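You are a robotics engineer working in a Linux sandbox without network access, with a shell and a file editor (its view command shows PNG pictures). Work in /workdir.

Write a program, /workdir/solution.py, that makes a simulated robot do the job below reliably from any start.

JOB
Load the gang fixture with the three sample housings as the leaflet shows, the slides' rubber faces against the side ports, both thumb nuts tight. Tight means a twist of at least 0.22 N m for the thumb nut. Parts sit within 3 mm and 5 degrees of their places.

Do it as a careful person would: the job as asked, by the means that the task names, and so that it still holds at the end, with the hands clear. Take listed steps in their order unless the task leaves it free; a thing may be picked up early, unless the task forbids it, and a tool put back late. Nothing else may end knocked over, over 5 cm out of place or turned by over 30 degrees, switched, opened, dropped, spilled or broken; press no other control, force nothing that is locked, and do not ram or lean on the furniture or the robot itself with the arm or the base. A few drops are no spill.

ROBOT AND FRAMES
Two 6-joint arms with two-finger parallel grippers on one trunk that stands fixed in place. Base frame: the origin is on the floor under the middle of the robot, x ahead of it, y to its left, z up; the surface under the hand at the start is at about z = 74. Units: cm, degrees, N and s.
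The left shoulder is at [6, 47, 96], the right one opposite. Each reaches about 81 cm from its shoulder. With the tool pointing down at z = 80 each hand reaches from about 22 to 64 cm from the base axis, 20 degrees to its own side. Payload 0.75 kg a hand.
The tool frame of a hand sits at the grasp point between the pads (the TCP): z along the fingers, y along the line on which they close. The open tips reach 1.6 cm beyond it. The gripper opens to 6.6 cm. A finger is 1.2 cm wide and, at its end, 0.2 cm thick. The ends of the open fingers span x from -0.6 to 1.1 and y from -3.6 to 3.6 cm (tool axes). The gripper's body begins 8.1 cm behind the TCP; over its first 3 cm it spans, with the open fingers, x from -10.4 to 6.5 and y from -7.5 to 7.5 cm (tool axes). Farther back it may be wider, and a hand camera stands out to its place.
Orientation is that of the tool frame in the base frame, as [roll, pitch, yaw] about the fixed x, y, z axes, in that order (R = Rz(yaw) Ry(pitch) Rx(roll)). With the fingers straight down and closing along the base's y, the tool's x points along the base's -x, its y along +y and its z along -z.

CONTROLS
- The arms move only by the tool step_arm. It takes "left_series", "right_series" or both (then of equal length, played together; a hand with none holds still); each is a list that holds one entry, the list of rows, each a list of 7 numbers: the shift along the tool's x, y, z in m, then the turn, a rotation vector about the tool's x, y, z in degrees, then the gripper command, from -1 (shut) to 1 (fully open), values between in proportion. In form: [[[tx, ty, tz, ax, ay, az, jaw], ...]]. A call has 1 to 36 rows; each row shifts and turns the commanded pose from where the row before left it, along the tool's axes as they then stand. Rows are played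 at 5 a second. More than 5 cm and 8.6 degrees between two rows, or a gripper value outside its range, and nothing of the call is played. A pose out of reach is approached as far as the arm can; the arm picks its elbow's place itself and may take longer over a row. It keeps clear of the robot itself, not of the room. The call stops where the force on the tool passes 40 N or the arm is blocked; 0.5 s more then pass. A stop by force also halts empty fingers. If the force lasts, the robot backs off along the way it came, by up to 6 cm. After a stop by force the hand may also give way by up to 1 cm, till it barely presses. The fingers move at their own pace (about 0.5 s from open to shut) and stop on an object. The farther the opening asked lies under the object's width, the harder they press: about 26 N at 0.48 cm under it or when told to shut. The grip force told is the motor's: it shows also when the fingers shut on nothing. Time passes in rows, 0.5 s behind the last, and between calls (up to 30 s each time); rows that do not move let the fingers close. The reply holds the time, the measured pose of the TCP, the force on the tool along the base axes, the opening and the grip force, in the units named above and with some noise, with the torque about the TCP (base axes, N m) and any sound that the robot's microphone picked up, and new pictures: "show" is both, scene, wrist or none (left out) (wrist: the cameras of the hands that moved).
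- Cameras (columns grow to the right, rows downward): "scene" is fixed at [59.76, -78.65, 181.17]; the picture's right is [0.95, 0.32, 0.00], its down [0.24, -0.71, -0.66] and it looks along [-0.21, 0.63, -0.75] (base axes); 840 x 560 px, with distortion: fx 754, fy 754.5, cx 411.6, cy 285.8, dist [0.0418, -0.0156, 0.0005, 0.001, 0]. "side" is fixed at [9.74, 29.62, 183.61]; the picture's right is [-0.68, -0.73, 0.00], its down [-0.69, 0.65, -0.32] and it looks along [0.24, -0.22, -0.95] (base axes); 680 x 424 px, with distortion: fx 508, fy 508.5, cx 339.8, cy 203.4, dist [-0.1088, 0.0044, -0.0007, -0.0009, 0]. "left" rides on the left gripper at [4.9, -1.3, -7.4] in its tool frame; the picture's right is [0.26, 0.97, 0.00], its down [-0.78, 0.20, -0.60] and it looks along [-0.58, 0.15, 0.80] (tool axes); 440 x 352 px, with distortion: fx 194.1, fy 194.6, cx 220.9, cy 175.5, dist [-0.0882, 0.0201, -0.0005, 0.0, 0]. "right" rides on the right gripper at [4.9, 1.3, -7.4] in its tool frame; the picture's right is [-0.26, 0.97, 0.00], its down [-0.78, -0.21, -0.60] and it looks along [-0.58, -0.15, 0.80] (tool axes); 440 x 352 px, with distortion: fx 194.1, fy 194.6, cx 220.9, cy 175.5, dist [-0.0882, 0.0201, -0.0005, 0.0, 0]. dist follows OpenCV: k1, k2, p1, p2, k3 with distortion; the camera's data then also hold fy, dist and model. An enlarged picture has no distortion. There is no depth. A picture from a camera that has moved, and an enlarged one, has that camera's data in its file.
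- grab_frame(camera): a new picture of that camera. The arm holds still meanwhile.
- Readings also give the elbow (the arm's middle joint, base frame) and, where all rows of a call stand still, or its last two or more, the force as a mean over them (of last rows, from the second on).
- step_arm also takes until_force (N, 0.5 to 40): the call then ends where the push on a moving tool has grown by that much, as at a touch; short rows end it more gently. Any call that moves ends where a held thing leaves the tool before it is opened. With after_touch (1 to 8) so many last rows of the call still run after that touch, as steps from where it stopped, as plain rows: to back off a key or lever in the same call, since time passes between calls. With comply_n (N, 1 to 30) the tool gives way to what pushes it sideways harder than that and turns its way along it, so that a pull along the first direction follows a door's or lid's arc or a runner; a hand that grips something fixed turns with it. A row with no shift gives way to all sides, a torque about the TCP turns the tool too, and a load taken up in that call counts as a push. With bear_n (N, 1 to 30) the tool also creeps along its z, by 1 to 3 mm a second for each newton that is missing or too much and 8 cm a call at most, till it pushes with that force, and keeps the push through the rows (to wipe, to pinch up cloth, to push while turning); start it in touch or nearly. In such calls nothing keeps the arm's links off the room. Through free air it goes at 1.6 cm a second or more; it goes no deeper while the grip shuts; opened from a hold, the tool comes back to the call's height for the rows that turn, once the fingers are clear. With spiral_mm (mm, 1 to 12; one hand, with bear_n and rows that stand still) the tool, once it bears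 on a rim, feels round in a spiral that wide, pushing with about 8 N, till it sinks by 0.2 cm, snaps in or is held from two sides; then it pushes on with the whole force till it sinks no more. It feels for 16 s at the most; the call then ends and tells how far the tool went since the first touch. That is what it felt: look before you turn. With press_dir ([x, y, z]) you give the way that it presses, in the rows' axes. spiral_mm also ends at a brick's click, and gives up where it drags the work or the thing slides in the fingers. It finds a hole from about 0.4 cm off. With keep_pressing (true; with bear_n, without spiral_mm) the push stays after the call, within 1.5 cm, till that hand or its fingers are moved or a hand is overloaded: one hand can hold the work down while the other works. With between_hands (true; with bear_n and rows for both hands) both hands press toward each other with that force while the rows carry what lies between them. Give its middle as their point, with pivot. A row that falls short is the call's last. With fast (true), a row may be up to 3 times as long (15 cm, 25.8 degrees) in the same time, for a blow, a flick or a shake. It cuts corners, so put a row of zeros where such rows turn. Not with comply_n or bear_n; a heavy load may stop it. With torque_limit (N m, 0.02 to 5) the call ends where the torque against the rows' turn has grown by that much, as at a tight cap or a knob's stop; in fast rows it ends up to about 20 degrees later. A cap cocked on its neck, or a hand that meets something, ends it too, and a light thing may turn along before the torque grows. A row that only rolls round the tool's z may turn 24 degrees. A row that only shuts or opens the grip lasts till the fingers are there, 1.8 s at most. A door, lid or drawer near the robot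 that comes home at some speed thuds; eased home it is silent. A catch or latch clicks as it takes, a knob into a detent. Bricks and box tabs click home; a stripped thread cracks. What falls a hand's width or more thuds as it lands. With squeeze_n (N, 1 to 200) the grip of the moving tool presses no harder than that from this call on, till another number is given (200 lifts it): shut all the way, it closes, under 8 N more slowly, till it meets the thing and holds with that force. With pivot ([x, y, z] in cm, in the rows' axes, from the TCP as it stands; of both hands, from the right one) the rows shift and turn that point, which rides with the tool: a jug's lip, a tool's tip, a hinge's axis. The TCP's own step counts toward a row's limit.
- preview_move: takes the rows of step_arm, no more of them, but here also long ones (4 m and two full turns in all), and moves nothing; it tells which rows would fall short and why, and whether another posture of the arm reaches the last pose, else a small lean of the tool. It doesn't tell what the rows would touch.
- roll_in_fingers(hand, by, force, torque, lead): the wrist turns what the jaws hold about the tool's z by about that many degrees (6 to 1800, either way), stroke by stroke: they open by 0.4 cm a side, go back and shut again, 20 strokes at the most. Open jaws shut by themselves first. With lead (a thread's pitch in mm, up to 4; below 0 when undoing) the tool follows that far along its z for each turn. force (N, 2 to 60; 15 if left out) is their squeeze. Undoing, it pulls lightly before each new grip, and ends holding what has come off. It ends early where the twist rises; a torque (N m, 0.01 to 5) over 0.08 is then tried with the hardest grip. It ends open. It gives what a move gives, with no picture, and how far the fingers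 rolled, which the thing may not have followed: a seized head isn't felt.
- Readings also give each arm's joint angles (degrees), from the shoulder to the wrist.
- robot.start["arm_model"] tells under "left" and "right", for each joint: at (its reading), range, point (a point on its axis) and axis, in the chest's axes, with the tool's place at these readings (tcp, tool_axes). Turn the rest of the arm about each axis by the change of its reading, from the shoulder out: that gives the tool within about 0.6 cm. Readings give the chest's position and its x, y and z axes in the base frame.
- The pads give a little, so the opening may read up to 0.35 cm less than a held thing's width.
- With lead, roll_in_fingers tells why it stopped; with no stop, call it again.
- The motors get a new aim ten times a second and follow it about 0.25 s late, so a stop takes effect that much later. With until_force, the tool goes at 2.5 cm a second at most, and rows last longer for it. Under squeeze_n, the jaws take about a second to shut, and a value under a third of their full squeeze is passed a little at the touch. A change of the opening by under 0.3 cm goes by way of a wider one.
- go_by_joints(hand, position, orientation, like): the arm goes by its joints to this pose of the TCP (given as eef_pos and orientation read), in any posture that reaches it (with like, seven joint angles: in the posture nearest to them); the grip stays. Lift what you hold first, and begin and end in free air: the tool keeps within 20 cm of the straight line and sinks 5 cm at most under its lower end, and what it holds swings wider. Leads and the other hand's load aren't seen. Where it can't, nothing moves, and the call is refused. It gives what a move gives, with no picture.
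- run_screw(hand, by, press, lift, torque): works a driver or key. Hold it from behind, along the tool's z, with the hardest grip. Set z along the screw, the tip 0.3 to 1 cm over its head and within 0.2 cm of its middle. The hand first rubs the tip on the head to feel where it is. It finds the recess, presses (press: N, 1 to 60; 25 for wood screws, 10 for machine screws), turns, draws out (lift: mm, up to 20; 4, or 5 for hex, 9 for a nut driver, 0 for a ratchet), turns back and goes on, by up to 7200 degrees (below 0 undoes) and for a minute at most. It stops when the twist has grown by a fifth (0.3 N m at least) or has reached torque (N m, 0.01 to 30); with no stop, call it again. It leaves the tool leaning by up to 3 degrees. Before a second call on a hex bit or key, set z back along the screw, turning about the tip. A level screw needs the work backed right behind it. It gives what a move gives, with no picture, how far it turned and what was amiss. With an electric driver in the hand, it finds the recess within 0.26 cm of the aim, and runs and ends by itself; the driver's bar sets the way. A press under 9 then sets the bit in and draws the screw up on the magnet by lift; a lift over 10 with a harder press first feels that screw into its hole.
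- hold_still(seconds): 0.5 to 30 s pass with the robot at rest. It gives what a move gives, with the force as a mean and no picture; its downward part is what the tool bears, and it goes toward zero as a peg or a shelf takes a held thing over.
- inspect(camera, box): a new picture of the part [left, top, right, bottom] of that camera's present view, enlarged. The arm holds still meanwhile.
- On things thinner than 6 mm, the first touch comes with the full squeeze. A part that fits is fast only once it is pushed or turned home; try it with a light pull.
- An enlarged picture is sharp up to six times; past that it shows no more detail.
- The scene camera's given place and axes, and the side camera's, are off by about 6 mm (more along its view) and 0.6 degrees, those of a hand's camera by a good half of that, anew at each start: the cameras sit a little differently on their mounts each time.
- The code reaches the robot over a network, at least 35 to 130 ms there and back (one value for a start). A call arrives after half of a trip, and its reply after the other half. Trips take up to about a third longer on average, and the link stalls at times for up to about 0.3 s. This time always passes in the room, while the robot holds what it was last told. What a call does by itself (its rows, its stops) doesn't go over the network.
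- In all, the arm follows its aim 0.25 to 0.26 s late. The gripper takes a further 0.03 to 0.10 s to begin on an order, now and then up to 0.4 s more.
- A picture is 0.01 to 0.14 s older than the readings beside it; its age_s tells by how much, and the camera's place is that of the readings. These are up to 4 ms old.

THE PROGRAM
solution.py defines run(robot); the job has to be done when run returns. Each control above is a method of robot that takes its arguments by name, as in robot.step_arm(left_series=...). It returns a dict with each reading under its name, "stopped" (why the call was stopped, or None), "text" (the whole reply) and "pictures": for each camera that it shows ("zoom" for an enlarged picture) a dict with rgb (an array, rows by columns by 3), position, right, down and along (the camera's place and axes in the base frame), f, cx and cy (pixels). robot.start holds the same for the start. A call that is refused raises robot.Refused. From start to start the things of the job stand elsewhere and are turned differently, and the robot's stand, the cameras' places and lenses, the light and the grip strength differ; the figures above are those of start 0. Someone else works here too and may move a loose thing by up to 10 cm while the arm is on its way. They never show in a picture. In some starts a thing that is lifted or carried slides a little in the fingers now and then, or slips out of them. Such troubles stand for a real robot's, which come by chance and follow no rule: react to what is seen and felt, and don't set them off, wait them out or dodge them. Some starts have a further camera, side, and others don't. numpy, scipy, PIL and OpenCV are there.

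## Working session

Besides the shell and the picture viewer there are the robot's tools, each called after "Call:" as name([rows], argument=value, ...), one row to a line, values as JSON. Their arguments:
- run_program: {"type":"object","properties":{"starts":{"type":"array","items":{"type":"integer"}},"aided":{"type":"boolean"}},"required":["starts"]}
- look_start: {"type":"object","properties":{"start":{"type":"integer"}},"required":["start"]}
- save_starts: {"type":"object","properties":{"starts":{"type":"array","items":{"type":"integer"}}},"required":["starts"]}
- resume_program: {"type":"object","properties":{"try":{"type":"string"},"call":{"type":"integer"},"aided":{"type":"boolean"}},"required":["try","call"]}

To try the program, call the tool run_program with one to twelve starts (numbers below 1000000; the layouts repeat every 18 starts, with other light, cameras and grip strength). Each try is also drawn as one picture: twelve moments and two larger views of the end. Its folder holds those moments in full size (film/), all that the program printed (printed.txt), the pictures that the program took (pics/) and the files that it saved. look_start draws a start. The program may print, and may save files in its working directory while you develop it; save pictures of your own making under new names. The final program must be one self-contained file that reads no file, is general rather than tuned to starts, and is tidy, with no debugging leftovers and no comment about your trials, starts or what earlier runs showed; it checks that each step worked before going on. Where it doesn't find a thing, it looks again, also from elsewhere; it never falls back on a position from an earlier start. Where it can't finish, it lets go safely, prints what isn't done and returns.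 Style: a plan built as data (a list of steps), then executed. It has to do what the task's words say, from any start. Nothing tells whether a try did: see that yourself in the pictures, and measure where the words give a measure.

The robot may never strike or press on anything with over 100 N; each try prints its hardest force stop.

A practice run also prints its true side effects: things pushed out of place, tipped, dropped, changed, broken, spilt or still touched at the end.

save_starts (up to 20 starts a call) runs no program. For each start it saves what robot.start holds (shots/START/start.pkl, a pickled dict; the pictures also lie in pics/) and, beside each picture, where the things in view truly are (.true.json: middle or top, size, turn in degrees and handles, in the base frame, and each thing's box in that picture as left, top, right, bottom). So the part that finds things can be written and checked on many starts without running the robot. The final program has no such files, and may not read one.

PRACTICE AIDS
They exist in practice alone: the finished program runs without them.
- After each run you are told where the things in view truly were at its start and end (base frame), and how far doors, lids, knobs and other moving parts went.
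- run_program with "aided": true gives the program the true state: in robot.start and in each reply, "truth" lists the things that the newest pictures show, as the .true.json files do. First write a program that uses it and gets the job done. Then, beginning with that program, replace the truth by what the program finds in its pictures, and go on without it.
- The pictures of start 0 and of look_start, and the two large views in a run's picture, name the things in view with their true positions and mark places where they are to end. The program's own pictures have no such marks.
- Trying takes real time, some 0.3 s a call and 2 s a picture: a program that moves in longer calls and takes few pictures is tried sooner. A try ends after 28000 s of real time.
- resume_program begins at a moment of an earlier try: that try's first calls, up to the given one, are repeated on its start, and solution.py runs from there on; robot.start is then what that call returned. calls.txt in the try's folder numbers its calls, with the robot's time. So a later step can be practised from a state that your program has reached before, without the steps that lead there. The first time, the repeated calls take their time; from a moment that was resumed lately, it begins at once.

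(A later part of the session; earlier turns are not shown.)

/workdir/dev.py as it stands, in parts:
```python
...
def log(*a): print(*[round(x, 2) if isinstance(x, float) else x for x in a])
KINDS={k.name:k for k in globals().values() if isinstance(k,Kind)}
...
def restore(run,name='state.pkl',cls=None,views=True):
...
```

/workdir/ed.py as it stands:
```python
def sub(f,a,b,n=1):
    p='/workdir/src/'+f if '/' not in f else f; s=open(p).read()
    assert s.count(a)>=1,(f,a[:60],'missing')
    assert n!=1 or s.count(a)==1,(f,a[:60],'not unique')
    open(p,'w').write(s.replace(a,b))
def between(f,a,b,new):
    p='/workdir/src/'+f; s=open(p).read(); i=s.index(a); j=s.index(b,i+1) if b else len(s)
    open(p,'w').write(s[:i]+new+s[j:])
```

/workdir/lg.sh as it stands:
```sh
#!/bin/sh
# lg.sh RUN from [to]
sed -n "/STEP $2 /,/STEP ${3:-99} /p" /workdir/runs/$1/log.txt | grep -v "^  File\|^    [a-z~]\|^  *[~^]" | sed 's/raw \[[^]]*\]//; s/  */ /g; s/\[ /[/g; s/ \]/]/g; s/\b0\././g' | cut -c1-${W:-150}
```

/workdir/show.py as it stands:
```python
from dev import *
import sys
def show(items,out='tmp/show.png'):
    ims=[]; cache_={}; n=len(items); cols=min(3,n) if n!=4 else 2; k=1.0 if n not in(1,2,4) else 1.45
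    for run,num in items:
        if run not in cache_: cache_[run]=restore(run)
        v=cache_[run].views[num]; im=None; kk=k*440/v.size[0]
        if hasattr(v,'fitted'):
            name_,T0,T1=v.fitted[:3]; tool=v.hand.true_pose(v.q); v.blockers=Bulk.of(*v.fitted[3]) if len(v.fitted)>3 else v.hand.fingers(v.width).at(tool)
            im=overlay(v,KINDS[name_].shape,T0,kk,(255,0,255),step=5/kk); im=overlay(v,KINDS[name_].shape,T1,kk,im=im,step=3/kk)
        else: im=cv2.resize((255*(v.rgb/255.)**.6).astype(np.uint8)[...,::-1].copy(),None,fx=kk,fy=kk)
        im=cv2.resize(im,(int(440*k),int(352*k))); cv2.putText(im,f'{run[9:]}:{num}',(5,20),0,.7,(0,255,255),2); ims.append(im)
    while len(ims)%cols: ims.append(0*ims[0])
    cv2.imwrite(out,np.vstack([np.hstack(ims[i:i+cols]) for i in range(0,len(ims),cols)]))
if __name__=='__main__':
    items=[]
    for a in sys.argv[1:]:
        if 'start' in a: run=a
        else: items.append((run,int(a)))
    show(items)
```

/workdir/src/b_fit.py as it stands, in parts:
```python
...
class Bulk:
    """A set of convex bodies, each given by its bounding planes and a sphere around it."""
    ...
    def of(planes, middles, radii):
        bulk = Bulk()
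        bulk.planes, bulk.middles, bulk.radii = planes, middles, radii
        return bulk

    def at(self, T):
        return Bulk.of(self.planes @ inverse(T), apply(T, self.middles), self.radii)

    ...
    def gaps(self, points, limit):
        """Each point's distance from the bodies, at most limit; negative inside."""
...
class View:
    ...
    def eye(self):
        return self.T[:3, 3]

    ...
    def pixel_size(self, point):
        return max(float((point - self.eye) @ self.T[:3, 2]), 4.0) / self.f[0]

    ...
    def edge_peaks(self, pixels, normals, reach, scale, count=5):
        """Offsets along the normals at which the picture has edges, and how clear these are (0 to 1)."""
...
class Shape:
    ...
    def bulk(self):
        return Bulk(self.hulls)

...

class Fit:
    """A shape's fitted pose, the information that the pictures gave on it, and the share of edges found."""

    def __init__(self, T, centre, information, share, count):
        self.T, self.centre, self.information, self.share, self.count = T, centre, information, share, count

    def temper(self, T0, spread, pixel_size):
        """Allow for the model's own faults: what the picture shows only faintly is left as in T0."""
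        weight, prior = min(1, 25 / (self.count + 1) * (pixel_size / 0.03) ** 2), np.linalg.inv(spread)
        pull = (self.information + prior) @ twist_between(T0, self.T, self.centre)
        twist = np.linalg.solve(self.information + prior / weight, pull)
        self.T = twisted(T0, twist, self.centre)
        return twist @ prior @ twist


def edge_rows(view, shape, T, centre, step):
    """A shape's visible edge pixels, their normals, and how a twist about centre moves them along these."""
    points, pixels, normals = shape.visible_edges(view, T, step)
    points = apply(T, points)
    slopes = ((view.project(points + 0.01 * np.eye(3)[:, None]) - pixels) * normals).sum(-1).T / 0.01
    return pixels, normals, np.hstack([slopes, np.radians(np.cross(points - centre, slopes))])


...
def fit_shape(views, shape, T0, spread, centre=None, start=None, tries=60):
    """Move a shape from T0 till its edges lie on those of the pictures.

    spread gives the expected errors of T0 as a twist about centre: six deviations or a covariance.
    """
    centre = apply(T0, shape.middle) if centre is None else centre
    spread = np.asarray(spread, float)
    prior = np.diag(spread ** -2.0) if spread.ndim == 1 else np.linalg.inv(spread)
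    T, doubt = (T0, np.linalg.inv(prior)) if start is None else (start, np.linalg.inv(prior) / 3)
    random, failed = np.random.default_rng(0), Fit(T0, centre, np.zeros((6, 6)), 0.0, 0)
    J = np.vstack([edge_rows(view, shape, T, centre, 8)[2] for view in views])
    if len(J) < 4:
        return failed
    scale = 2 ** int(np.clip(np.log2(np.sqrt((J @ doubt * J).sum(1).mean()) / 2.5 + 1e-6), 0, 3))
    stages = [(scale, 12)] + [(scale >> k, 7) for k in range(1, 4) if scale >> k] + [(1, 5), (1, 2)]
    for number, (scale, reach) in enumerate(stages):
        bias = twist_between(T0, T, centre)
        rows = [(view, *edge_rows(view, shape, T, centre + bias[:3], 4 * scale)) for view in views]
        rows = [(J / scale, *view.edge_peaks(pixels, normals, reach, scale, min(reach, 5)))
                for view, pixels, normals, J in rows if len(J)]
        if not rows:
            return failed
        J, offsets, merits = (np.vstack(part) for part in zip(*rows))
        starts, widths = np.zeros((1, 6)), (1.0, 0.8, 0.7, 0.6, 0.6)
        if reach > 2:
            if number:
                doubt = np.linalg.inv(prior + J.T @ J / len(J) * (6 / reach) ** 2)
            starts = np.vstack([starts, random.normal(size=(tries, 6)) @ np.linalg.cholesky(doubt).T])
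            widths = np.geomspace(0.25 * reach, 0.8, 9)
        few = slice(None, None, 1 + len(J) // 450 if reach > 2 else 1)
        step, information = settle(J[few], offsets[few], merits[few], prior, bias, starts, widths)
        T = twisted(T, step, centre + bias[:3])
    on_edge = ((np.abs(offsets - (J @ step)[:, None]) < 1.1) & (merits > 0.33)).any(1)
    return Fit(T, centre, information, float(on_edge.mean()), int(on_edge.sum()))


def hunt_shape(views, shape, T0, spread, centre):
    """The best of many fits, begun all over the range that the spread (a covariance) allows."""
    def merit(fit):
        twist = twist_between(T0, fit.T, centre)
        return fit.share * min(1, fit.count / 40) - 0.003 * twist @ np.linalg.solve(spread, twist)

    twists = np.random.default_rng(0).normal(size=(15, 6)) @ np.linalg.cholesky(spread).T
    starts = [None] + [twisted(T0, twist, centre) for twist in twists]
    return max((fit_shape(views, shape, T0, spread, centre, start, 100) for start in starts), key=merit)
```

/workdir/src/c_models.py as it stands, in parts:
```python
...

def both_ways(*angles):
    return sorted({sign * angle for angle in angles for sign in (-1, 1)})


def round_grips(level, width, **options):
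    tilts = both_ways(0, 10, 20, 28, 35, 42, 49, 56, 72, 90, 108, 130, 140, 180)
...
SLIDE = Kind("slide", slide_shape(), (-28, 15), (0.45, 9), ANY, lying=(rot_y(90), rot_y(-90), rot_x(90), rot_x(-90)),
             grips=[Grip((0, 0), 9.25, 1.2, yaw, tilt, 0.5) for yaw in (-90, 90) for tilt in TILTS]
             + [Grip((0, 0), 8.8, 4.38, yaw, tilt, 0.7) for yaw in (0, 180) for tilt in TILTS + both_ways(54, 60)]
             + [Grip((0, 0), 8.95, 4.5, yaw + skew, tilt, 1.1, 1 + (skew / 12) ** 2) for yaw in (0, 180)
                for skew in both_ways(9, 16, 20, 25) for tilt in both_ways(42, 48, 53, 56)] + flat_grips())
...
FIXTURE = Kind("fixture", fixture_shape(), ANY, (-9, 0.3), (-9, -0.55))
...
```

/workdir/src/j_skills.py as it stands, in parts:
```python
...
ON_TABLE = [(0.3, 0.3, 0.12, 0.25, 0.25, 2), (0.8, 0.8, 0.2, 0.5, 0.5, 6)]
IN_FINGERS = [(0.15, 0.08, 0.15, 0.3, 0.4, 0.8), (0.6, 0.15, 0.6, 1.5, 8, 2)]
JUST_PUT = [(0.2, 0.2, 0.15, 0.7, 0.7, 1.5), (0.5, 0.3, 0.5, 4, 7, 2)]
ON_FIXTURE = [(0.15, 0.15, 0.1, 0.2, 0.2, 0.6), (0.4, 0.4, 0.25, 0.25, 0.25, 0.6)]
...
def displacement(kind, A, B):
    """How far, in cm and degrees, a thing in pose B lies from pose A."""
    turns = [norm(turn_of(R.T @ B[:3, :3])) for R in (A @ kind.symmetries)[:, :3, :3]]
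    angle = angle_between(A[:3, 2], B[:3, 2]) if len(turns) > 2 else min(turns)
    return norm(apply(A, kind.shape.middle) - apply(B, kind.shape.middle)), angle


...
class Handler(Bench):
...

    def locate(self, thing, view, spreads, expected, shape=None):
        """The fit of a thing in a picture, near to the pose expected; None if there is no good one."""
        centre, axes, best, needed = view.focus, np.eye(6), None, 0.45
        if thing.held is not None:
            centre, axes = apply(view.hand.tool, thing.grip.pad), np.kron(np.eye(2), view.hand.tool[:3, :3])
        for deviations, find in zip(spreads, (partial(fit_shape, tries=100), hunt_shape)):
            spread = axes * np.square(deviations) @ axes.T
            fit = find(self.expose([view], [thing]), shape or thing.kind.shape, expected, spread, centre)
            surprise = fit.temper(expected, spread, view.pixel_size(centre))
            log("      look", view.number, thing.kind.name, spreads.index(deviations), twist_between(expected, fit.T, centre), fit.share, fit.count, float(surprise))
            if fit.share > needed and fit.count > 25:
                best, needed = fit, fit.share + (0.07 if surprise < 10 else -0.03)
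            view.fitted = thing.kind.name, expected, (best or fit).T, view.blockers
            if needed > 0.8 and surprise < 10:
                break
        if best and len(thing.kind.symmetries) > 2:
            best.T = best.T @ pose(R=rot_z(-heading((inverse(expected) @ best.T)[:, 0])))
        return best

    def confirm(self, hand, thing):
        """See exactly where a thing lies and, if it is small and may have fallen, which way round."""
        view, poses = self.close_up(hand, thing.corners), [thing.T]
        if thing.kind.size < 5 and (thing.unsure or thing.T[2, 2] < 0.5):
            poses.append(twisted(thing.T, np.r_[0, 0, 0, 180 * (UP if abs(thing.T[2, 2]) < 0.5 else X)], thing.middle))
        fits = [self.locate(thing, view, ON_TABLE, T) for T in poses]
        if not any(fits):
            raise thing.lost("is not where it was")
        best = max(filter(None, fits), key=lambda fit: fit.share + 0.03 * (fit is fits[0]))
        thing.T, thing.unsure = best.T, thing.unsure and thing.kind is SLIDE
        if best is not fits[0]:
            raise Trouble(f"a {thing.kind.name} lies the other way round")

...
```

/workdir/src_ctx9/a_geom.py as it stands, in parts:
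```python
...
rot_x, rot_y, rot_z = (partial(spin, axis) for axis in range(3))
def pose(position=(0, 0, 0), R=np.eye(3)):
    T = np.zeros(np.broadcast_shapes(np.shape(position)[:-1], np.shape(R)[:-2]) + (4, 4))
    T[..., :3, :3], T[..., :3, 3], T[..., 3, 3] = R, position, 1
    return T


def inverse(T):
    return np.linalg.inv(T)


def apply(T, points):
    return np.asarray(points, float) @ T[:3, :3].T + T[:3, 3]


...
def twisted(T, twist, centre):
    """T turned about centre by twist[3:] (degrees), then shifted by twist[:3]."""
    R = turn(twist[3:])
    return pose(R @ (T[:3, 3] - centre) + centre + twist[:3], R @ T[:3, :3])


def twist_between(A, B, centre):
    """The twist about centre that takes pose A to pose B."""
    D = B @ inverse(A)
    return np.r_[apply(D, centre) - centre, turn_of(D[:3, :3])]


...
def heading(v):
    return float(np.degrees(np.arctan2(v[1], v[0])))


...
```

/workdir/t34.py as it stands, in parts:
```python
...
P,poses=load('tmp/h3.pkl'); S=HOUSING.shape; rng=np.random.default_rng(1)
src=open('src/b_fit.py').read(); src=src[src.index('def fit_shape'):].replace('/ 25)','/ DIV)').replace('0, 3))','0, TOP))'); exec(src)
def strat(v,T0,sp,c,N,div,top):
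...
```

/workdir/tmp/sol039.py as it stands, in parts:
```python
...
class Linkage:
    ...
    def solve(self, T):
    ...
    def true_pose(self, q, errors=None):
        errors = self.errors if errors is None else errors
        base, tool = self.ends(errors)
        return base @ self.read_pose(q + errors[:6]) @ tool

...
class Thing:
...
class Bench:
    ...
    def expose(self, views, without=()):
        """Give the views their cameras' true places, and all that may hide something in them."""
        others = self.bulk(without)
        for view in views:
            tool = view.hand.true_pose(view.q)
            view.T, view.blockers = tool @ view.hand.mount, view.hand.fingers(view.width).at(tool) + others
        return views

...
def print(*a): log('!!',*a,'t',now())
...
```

```bash
cd /workdir && python3 show.py 039_start1 131 129 039_start10 4 10 039_start11 49 039_start2 47; W=150 ./lg.sh 039_start10 4 5 | grep -v "short\|trim\|fixture\|insert\|candidate\|line up" | head -50
```

```text
STEP 4 fetch sleeve nipple t 30.1 cpu 5.71 MB 123
 carry right slide [-5.33 -25.29 .66] to None [12.36 -9.97 .7] sweep [2.03 -11.52 .] tilt 42 yaw 180 w 1.2 cost 15.99 t 6.0
 look 3 slide 0 [-.1 .22 -. .01 .15 .25] .78 300 .99
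 width 1.16 1.2 [.01 -.07 .04]
 look 4 slide 0 [-.12 -.07 .05 -1.13 -.26 1.62] .54 165 8.06
 look 4 slide 1 [-.08 -.05 .03 -3.42 8.48 1.53] .82 254 2.09
 TRUTH slide centre [10.8 -11.4 12.9] believed [11.05 -11.26 13.07] foot 7.3 yaw -159.0 tilt 9
 TRUTH slide centre [-10.1 -24.4 5.9] believed [11.05 -11.26 13.07] foot .6 yaw -100.0 tilt 0
 TRUTH slide centre [-14.9 -23.6 5.9] believed [11.05 -11.26 13.07] foot .6 yaw -100.0 tilt 0
!! fetch: the slide has slid in the fingers t 79.7
 carry right slide [10.37 -11.54 7.82] to None [-11.5 3.5 .] sweep None tilt 51 yaw 178 w 1.2 cost 13.85 t 86.3
 look 5 slide 0 [-.02 -.13 .06 -.11 .11 .26] .78 244 1.82
 set down [-.22 -.1 -.16]
 set down [-.33 -.28 -.15]
 look 6 slide 0 [.18 .15 .02 -.02 .11 .03] .77 279 .84
 TRUTH slide centre [-11.2 3.4 5.3] believed [-11.32 3.65 5.32] foot .0 yaw -90.0 tilt 0
 search nipple 8 [.93] [. . 1. 14.43 -11.73 .]
 TRUTH nipple centre [14.4 -11.8 1.8] believed [14.43 -11.73 1.85] foot .0 yaw -77.0 tilt 0
 TRUTH nipple centre [6.4 -43.9 1.8] believed [14.43 -11.73 1.85] foot .0 yaw 26.0 tilt 0
 TRUTH nipple centre [-21.2 -26.2 1.8] believed [14.43 -11.73 1.85] foot .0 yaw 77.0 tilt 0
 carry right slide [-11.33 3.65 .02] to None [12.39 -9.93 .7] sweep [2.03 -11.52 .] tilt 42 yaw 180 w 1.2 cost 15.62 t 113.3
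 look 9 slide 0 [. .02 -.02 -.01 -. -.29] .73 287 .07
 width 1.12 1.2 [-.08 -.11 -.08]
 look 10 slide 0 [-.13 -.09 -.14 -1.14 -.27 .83] .59 187 6.28
 look 10 slide 1 [-.11 -.06 .04 -1.67 5.77 1.52] .83 259 1.52
 TRUTH slide centre [10.7 -11.1 13.] believed [10.88 -10.92 13.19] foot 7.5 yaw -159.0 tilt 7
 TRUTH slide centre [-10.1 -24.4 5.9] believed [10.88 -10.92 13.19] foot .6 yaw -100.0 tilt 0
 TRUTH slide centre [-14.9 -23.6 5.9] believed [10.88 -10.92 13.19] foot .6 yaw -100.0 tilt 0
!! fetch: the slide has slid in the fingers t 159.0
 carry right slide [10.38 -11. 7.92] to None [-11.5 3.5 .] sweep None tilt 48 yaw 179 w 1.2 cost 13.28 t 165.7
 look 11 slide 0 [-. -.06 .01 -.07 -.07 .15] .79 252 .29
 set down [-.12 -.04 -.1]
 look 12 slide 0 [.2 .07 .01 -.02 -.01 -.03] .77 288 .51
 TRUTH slide centre [-11.2 3.4 5.3] believed [-11.3 3.57 5.31] foot .0 yaw -90.0 tilt 0
 search nipple 8 [.9] [. . 1. 14.44 -11.58 .01]
 TRUTH nipple centre [14.4 -11.8 1.8] believed [14.44 -11.58 1.86] foot .0 yaw -77.0 tilt 0
 TRUTH nipple centre [6.4 -43.9 1.8] believed [14.44 -11.58 1.86] foot .0 yaw 26.0 tilt 0
 TRUTH nipple centre [-21.2 -26.2 1.8] believed [14.44 -11.58 1.86] foot .0 yaw 77.0 tilt 0
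 carry right slide [-11.3 3.57 .01] to None [12.4 -9.78 .7] sweep [2.03 -11.52 .] tilt 42 yaw 180 w 1.2 cost 15.88 t 191.0
 look 15 slide 0 [.01 .02 -.03 -.02 .05 -.02] .74 288 .13
 width 1.16 1.2 [-.13 -.2 -.05]
 look 16 slide 0 [-.08 -.08 -.07 -.43 .05 .24] .65 209 1.71
 look 16 slide 1 [.04 -.01 .05 -1.26 5.01 1.48] .85 261 1.43
 TRUTH slide centre [10.5 -10.9 13.1] believed [10.64 -10.8 13.28] foot 7.6 yaw -159.0 tilt 5
 TRUTH slide centre [-10.1 -24.4 5.9] believed [10.64 -10.8 13.28] foot .6 yaw -100.0 tilt 0
 TRUTH slide centre [-14.9 -23.6 5.9] believed [10.64 -10.8 13.28] foot .6 yaw -100.0 tilt 0
!! fetch: the slide has slid in the fingers t 236.5
 carry right slide [10.21 -10.89 8.] to None [-11.5 3.5 .] sweep None tilt 47 yaw 179 w 1.2 cost 13.15 t 243.2
 look 17 slide 0 [-. -.06 -.02 -.02 -.12 .17] .84 266 .26
 set down [-.15 .05 -.07]
```

View /workdir/tmp/show.png

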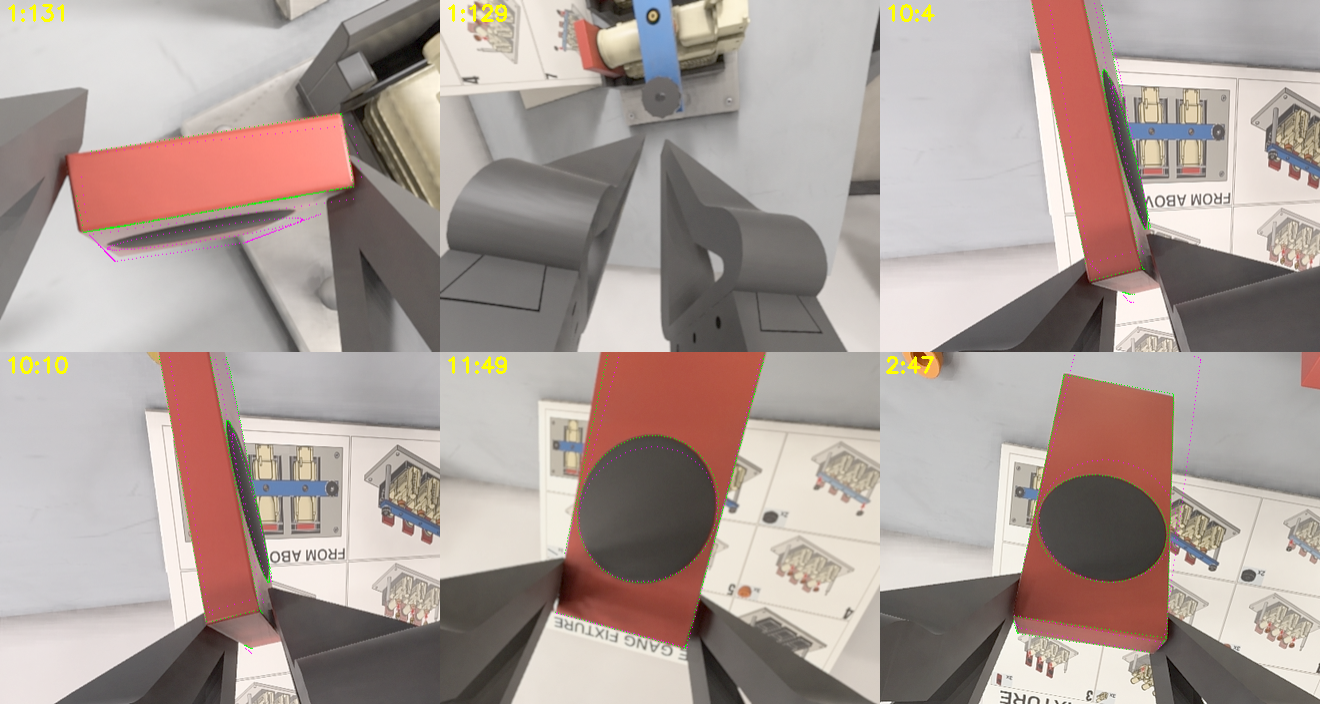

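```bash
cd /workdir && W=150 ./lg.sh 039_start10 9 | grep -v "short\|trim\|candidate\|line up\|fixture" | head -90 | cut -c1-135
```

```text
STEP 9 load middle slide t 490.9 cpu 248.17 MB 322
 carry left slide [-19.05 11. -.05] to middle slide [6.65 . 2.2] sweep None tilt 36 yaw -90 w 4.38 cost 6.01 t 490.9
 look 39 slide 0 [. -.18 -.12 -.06 -.14 -.39] .68 479 1.74
 look 39 slide 1 [. -.19 -.19 -.01 -.15 -.34] .68 481 1.04
 width 4.35 4.38 [-.14 .08 -.04]
 look 40 slide 0 [.15 -.01 . -.11 .28 .25] .65 310 1.69
 look 40 slide 1 [.22 .01 -.13 -.11 -3.12 .44] .94 433 .41
 insert .9 [-.03 -.07 -8.63] [11.4, -12.9, 3.0]
 insert .9 [-.3 -.06 -8.59] [9.2, -9.7, 7.2]
 look 42 slide 0 [.03 .01 .04 .04 -.1 -.08] .94 438 .18
 insert .9 [-.09 -.13 -8.68] [-3.4, 3.2, -3.9]
 insert .9 [-.35 .05 -8.68] [5.0, -5.3, 1.1]
 insert 1.3 [-.73 .2 -8.62] [9.8, -10.2, 6.6]
 look 44 slide 0 [.05 -.01 -.02 .11 -.31 -.2] .93 437 .8
 insert .9 [-.16 .14 -8.67] [.3, -.5, -3.3]
 insert .9 [-.72 .11 -8.64] [13.5, -12.8, 1.7]
 insert 1.3 [-.67 .14 -8.6] [12.3, -12.9, 3.1]
 insert 1.7 [-.81 .18 -8.55] [-4.3, 5.5, 8.4]
 look 46 slide 0 [.05 . -.03 .1 -.32 -.21] .93 438 .88
 insert .9 [-.19 .2 -8.62] [11.6, -12.6, 2.5]
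 look 48 slide 0 [.02 . -.02 .04 -.16 -.08] .93 437 .2
 insert .9 [-.09 .02 -8.61] [7.4, -6.4, -.1]
 insert .9 [-.39 -.04 -8.56] [-9.2, 10.3, .6]
 insert 1.3 [-.34 .31 -8.54] [9.3, -8.8, 2.7]
 insert 1.7 [-.75 .42 -8.52] [10.4, -11.0, 5.9]
 look 50 slide 0 [.18 .01 -.13 .17 -1.02 -.34] .87 433 8.94
 TRUTH slide centre [4. 1. 20.] believed [5.54 1.02 19.46] foot 14.8 yaw -90.0 tilt 16
 TRUTH slide centre [-10.1 -24.4 5.9] believed [5.54 1.02 19.46] foot .6 yaw -100.0 tilt 0
 TRUTH slide centre [-14.9 -23.6 5.9] believed [5.54 1.02 19.46] foot .6 yaw -100.0 tilt 0
!! load: the slide has slid in the fingers t 653.8
 carry left slide [5.62 1.04 14.16] to left slide [6.65 9. 2.2] sweep None tilt 31 yaw -90 w 4.38 cost 12.44 t 655.1
 look 51 slide 0 [. .01 -.07 .05 -.18 -.09] .86 436 .42
 insert .9 [.11 -.02 -8.57] [.4, -.6, .4]
 insert .9 [-.26 .17 -8.] [-3.1, 3.7, 2.3]
 insert .9 [-.39 .11 -7.96] [4.8, -3.8, 6.5]
 look 53 slide 0 [.14 -.02 -. .06 -.6 -.11] .78 411 3.21
 insert .9 [-.19 .15 -8.85] [1.3, -1.0, 1.9]
 insert .9 [-.12 -.08 -8.35] [3.2, -1.2, .4]
 insert .9 [-.48 -.04 -7.79] [2.2, -1.3, 6.0]
 insert .9 [-.37 .13 -7.63] [-.9, 2.6, 7.4]
 look 55 slide 0 [.09 -.01 -.01 -.05 -.59 .11] .77 407 2.59
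 insert .9 [-.17 .01 -8.58] [.2, .0, 1.1]
 insert .9 [-.14 -. -7.7] [3.0, -1.7, .5]
 insert .9 [-.68 .01 -7.42] [5.3, -3.2, 7.3]
 insert .9 [-.45 -.05 -7.17] [3.8, -1.5, 8.3]
 insert .9 [-.65 -.13 -6.89] [4.6, -1.1, 8.9]
 insert .9 [.91 .19 -4.94] [2.0, -.3, 3.8]
 insert .9 [.25 .23 -4.37] [7.3, -6.4, 2.2]
 insert .9 [-.08 .14 -2.96] [2.6, .0, 4.2]
 insert .9 [-.07 .05 -1.92] [5.0, -2.8, 2.4]
 insert .9 [.14 .15 -1.03] [-7.9, 6.9, 3.2]
 insert .9 [.19 .18 -.23] [-7.8, 5.4, 3.4]
 look 57 slide 0 [.09 -.11 . .17 -.03 -.24] .36 41 .59
 look 57 slide 1 [.02 -.13 . 1.53 -1.35 2.76] .54 50 2.26
 put off .15 3.43
 TRUTH slide centre [2.7 9.5 11.6] believed [6.65 9. 7.5] foot 10.6 yaw -91.0 tilt 90
 carry left slide [6.65 9. 2.2] to middle slide [6.65 . 2.2] sweep None tilt 36 yaw 90 w 4.38 cost 4.47 t 755.6
 look 58 slide 0 [.08 .65 -.05 .09 . -1.21] .35 112 5.51
 look 58 slide 1 [1. .64 .1 .2 .02 -1.13] .41 130 2.65
 TRUTH slide centre [2.7 9.5 11.6] believed [6.65 9. 7.5] foot 10.6 yaw -91.0 tilt 90
 TRUTH slide centre [-10.1 -24.4 5.9] believed [6.65 9. 7.5] foot .6 yaw -100.0 tilt 0
 TRUTH slide centre [-14.9 -23.6 5.9] believed [6.65 9. 7.5] foot .6 yaw -100.0 tilt 0
!! load: a slide is not where it was t 766.9
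 search slide 8 [.09, .08, .47] [.21 .21 .95 4.87 7.34 2.17]
 search slide 14 [.0, .22, .53, .62] [-.06 .22 .97 -3.17 2.49 1.83]
 search slide 28 [.19, .13, .24, .2, .5] [.06 . 1. 5.87 8.5 1.93]
 search slide 99 [.0, .16, .0, .0, .5] [.06 . 1. 5.87 8.5 1.93]
 TRUTH slide centre [2.7 9.5 11.6] believed [6.65 9. 7.5] foot 10.6 yaw -91.0 tilt 90
 TRUTH slide centre [-10.1 -24.4 5.9] believed [6.65 9. 7.5] foot .6 yaw -100.0 tilt 0
 TRUTH slide centre [-14.9 -23.6 5.9] believed [6.65 9. 7.5] foot .6 yaw -100.0 tilt 0
!! load: a slide is not to be found t 950.1
 search slide 8 [.19, .1, .62] [-.02 .15 .99 6.43 8.17 3.47]
 search slide 14 [.62, .07, .58, .57] [.02 -1. . 8.74 6.05 2.24]
 search slide 28 [.12, .07, .03, .17, .56] [-.09 -.14 .99 7.87 10.7 2.43]
 search slide 99 [.0, .0, .16, .13, .56] [-.09 -.14 .99 7.87 10.7 2.43]
 TRUTH slide centre [2.7 9.5 11.6] believed [6.65 9. 7.5] foot 10.6 yaw -91.0 tilt 90
 TRUTH slide centre [-10.1 -24.4 5.9] believed [6.65 9. 7.5] foot .6 yaw -100.0 tilt 0
 TRUTH slide centre [-14.9 -23.6 5.9] believed [6.65 9. 7.5] foot .6 yaw -100.0 tilt 0
!! load: a slide is not to be found t 1167.8
 search slide 8 [.15, .32, .66, .64] [.24 .09 .97 4.8 8.61 3.05]
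 search slide 14 [.17, .26, .58, .73] [-.96 .1 .28 8.42 2.23 2.4]
 search slide 28 [.0, .0, .06, .14, .61] [.07 .1 .99 6.53 8.46 1.72]
 search slide 99 [.0, .55, .0, .2, .61, .74] [.15 .08 .99 -.32 11.95 .73]
 rubber [-.91 .54 . .89] [-.02 -1. .09 .15 .08 .99]
 TRUTH slide centre [2.7 9.5 11.6] believed [.47 12.38 5.96] foot 10.6 yaw -91.0 tilt 90
 TRUTH slide centre [-10.1 -24.4 5.9] believed [.47 12.38 5.96] foot .6 yaw -100.0 tilt 0
 TRUTH slide centre [-14.9 -23.6 5.9] believed [.47 12.38 5.96] foot .6 yaw -100.0 tilt 0
 carry left slide [-14.87 -23.56 .54] to middle slide [6.65 . 2.2] sweep None tilt 48 yaw 0 w 1.2 cost 9.34 t 1372.0
 look 128 slide 0 [-.15 -.31 .14 -.01 -.03 -.8] .89 326 2.81
 width 1.12 1.2 [-.03 .05 .08]
```

```bash
cd /workdir && python3 show.py 039_start10 40 41 42 46 50 55
```

```text
(no output)
```

View /workdir/tmp/show.png

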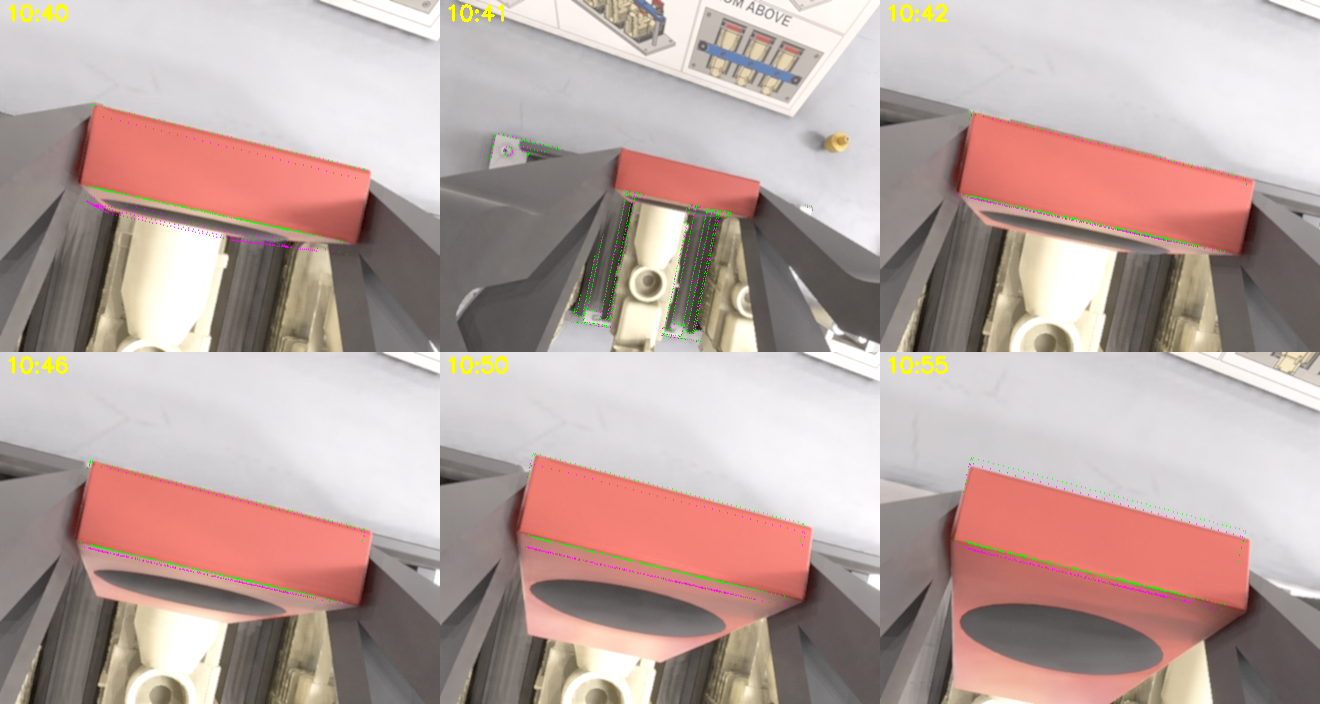

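```bash
cd /workdir && head -22 src/a_geom.py && grep -n "^def " src/a_geom.py && python3 - <<'E'
from ed import *
between('b_fit.py','class Fit:','    def temper','''class Fit:
    """A shape's fitted pose, the information that the pictures gave on it, and how many of its edge points they show."""

    def __init__(self, T, centre, information, count=0.0, total=1.0):
        self.T, self.centre, self.information = T, centre, information
        self.count, self.share, self.merit = count, count / total, count - 0.4 * (total - count)

''')
sub('b_fit.py','Fit(T0, centre, np.zeros((6, 6)), 0.0, 0)','Fit(T0, centre, np.zeros((6, 6)))')
sub('b_fit.py','''        rows = [(view, *edge_rows(view, shape, T, centre + bias[:3], 4 * scale)) for view in views]
        rows = [(J / scale, *view.edge_peaks(pixels, normals, reach, scale, min(reach, 5)))
                for view, pixels, normals, J in rows if len(J)]
''','''        edges = [(view, *edge_rows(view, shape, T, centre + bias[:3], 4 * scale)) for view in views]
        rows = [(J / scale, *view.edge_peaks(pixels, normals, reach, scale, min(reach, 5)))
                for view, pixels, normals, J in edges if len(J)]
''')
sub('b_fit.py','''    return Fit(T, centre, information, float(on_edge.mean()), int(on_edge.sum()))''',
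'''    alike = np.concatenate([KDTree(pixels).query_ball_point(pixels, 2.5, return_length=True) for _, pixels, _, _ in edges])
    return Fit(T, centre, information, (on_edge / alike).sum(), (1 / alike).sum())''')
E
grep -n "import" src/a_geom.py
```

```text
from copy import copy
from functools import cache, cached_property, partial

import cv2
import numpy as np
from scipy.spatial import ConvexHull
from scipy.spatial.transform import Rotation

# ---------------------------------------------------------------- geometry

PIXEL_ORIGIN = 0.5
X, Y, UP = np.eye(3)


def turn(vector):
    """Rotation matrix of a rotation vector in degrees."""
    return cv2.Rodrigues(np.radians(np.asarray(vector, float)))[0]


def turn_of(R):
    """Rotation vector, in degrees, of a rotation matrix."""
    return np.degrees(cv2.Rodrigues(np.ascontiguousarray(R, float))[0].ravel())
15:def turn(vector):
20:def turn_of(R):
25:def spin(axis, angle):
38:def pose(position=(0, 0, 0), R=np.eye(3)):
44:def inverse(T):
48:def apply(T, points):
52:def apply_each(poses, points):
56:def shifted(T, shift):
60:def twisted(T, twist, centre):
66:def twist_between(A, B, centre):
72:def circle(count):
77:def unit(v):
82:def norm(v):
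86:def heading(v):
90:def wrap(angle):
94:def angle_between(a, b):
98:def align(a, b):
103:def within(values, limits, softness):
108:def thinned(points, spacing):
112:def spread_out(points, count):
1:from copy import copy
2:from functools import cache, cached_property, partial
4:import cv2
5:import numpy as np
6:from scipy.spatial import ConvexHull
7:from scipy.spatial.transform import Rotation
```

```bash
cd /workdir && python3 - <<'E'
from ed import *
sub('a_geom.py','import ConvexHull','import ConvexHull, KDTree')
between('b_fit.py','class Fit:','def edge_rows','''class Fit:
    """A shape's pose, fitted from T0, with the information that the pictures gave and the edge points that they show."""

    def __init__(self, T0, prior, centre, T, information=np.zeros((6, 6)), count=0.0, total=1.0):
        self.T0, self.prior, self.centre, self.T, self.information = T0, prior, centre, T, information
        self.count, self.share, self.merit = count, count / total, count - 0.4 * (total - count)

    def surprise(self):
        twist = twist_between(self.T0, self.T, self.centre)
        return twist @ self.prior @ twist

    def tempered(self, view):
        """Allow for the model's own faults: what the picture shows only faintly is left as in T0."""
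        weight = min(1, 25 / (self.count + 1) * (view.pixel_size(self.centre) / 0.03) ** 2)
        pull = (self.information + self.prior) @ twist_between(self.T0, self.T, self.centre)
        self.T = twisted(self.T0, np.linalg.solve(self.information + self.prior / weight, pull), self.centre)
        return self


''')
sub('b_fit.py','Fit(T0, centre, np.zeros((6, 6)))','Fit(T0, prior, centre, T0)')
sub('b_fit.py','Fit(T, centre, information, (on_edge','Fit(T0, prior, centre, T, information, (on_edge')
between('b_fit.py','def hunt_shape',None,'''def hunt_shape(views, shape, T0, spread, centre):
    """The best of many fits, begun all over the range that the spread (a covariance) allows."""
    twists = np.random.default_rng(0).normal(size=(15, 6)) @ np.linalg.cholesky(spread).T
    starts = [None] + [twisted(T0, twist, centre) for twist in twists]
    fits = [fit_shape(views, shape, T0, spread, centre, start, 100) for start in starts]
    return max(fits, key=lambda fit: fit.merit - 0.004 * fit.count * fit.surprise())


def swing_shape(views, shape, T0, spread, centre, axis):
    """The best of many fits, each with the shape turned by another angle about an axis through the centre."""
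    fits = {angle: fit_shape(views, shape, twisted(T0, np.r_[0, 0, 0, angle * axis], centre), spread, centre)
            for angle in both_ways(0, 1.5, 3, 5, 7, 9.5, 12, 15, 18, 22, 26)}
    return fits[max(fits, key=lambda angle: fits[angle].merit - 0.002 * fits[angle].count * abs(angle))]
''')
sub('c_models.py','''def both_ways(*angles):
    return sorted({sign * angle for angle in angles for sign in (-1, 1)})


''','')
sub('a_geom.py','def within(values','''def both_ways(*angles):
    return sorted({sign * angle for angle in angles for sign in (-1, 1)})


def within(values''')
sub('j_skills.py','(0.6, 0.15, 0.6, 1.5, 8, 2)]','(0.5, 0.15, 0.5, 1.2, 1.0, 1.6)]')
between('j_skills.py','    def locate(','    def confirm(','''    def locate(self, thing, view, spreads, expected, shape=None):
        """The fit of a thing in a picture, near to the pose expected; None if there is no good one."""
        centre, axes, hunt, sure = view.focus, np.eye(6), hunt_shape, 0.73
        if thing.held is not None:
            tool = view.hand.tool
            centre, axes, hunt = apply(tool, thing.grip.pad), np.kron(np.eye(2), tool[:3, :3]), partial(swing_shape, axis=tool[:3, 1])
            sure += thing.kind is SLIDE
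        near, *far = [axes * np.square(deviations) @ axes.T for deviations in spreads]
        task = self.expose([view], [thing]), shape or thing.kind.shape, expected
        fit = fit_shape(*task, near, centre, tries=100).tempered(view)
        log("      look", view.number, thing.kind.name, 0, twist_between(expected, fit.T, centre), fit.share, int(fit.count), float(fit.surprise()))
        if far and (fit.share < sure or fit.surprise() > 10):
            other = hunt(*task, *far, centre).tempered(view)
            log("      look", view.number, thing.kind.name, 1, twist_between(expected, other.T, centre), other.share, int(other.count), float(other.surprise()))
            if other.merit > fit.merit + (0.08 if fit.surprise() < 10 else -0.04) * fit.count:
                fit = other
        view.fitted = thing.kind.name, expected, fit.T, view.blockers
        if len(thing.kind.symmetries) > 2:
            fit.T = fit.T @ pose(R=rot_z(-heading((inverse(expected) @ fit.T)[:, 0])))
        return fit if fit.share > 0.45 and fit.count > 20 else None

''')
E
cat > t48.py <<'E'
# replay locate() on saved views: t48.py KIND RUN...
from dev import *
import sys,re,dev,builtins
kinds=sys.argv[1].split(','); V=int(os.environ.get('V',1)); tot={}
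class H: pass
for run in sys.argv[2:]:
    b=restore(run,cls=Loader); old={}; b.expose=lambda vs,w=():vs
    for l in open(f'runs/{run}/log.txt',errors='ignore'):
        m=re.match(r'\s+look (\d+) (.+) (\d) \[(.*)\] (\S+) (\d+)',l)
        if m: old.setdefault((int(m[1]),m[2]),[]).append((float(m[5]),int(m[6])))
    for v in b.views:
        if not hasattr(v,'fitted') or v.fitted[0] not in kinds: continue
        kind=KINDS[v.fitted[0]]; T0=v.fitted[1]; tool=v.hand.true_pose(v.q); v.blockers=Bulk.of(*v.fitted[3]); v.hand.q=v.q
        pad=apply(tool,np.array([.3,0,1.1])); held=kind.shape.bulk.at(T0).gaps(pad[None],2)[0]<.5
        put=not held and T0[2,3]>1.5
        t=Thing(kind,T0)
        if held: t.held=pose(); t.grip=H(); t.grip.pad=np.array([.3,0,1.1])
        out=[]; dev.log=lambda *a:out.append(a[4:]); Told=v.fitted[2]
        f=b.locate(t,v,IN_FINGERS if held else ON_FIXTURE if kind is FIXTURE else JUST_PUT if put else ON_TABLE,T0); v.blurred={}
        o=old.get((v.number,kind.name),[(0,0)]); tot.setdefault((kind.name,'H' if held else 'P' if put else 'T'),[]).append((o[0][0],out[0][1],o[0][1],out[0][2]))
        wide=f is not None and len(out)>1 and f.share==out[1][1] and f.share!=out[0][1]
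        ch=displacement(kind,Told,f.T) if f else (9,9)
        if V>1 or V and (ch[0]>.2 or ch[1]>1.5): print(run[4:],v.number,kind.name,'H' if held else 'P' if put else 'T',o[-2:],'->',*[f'{a:.2f} {c} {t.round(1)} {s:.0f} |' for t,a,c,s in out],'WIDE'*wide,np.round(ch,1))
for k,x in tot.items():
    x=np.array(x); print(k,len(x),'old',np.percentile(x[:,0],[5,25,50]),'new',np.percentile(x[:,1],[5,25,50]),'counts',np.percentile(x[:,2],[5,50]),np.percentile(x[:,3],[5,50]))
E
(python3 t48.py slide 039_start12 039_start10 039_start11 > tmp/a.txt 2>&1 &); python3 t48.py slide 039_start2 039_start1 039_start5 > tmp/b.txt 2>&1; sleep 20; cat tmp/a.txt tmp/b.txt | sed 's/  */ /g; s/\[ /[/g; s/ \]/]/g; s/\b0\././g' | cut -c1-170
```

```text
Traceback (most recent call last):
 File "/workdir/t48.py", line 23, in <module>
 if V>1 or V and (ch[0]>.2 or ch[1]>1.5): print(run[4:],v.number,kind.name,'H' if held else 'P' if put else 'T',o[-2:],'->',*[f'{a:.2f} {c} {t.round(1)} {s:.0f} |' for t,
 ~~~~~~^~~~~
TypeError: can't multiply sequence by non-int of type 'numpy.bool'
Traceback (most recent call last):
 File "/workdir/t48.py", line 23, in <module>
 if V>1 or V and (ch[0]>.2 or ch[1]>1.5): print(run[4:],v.number,kind.name,'H' if held else 'P' if put else 'T',o[-2:],'->',*[f'{a:.2f} {c} {t.round(1)} {s:.0f} |' for t,
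 ~~~~~~^~~~~
TypeError: can't multiply sequence by non-int of type 'numpy.bool'
```

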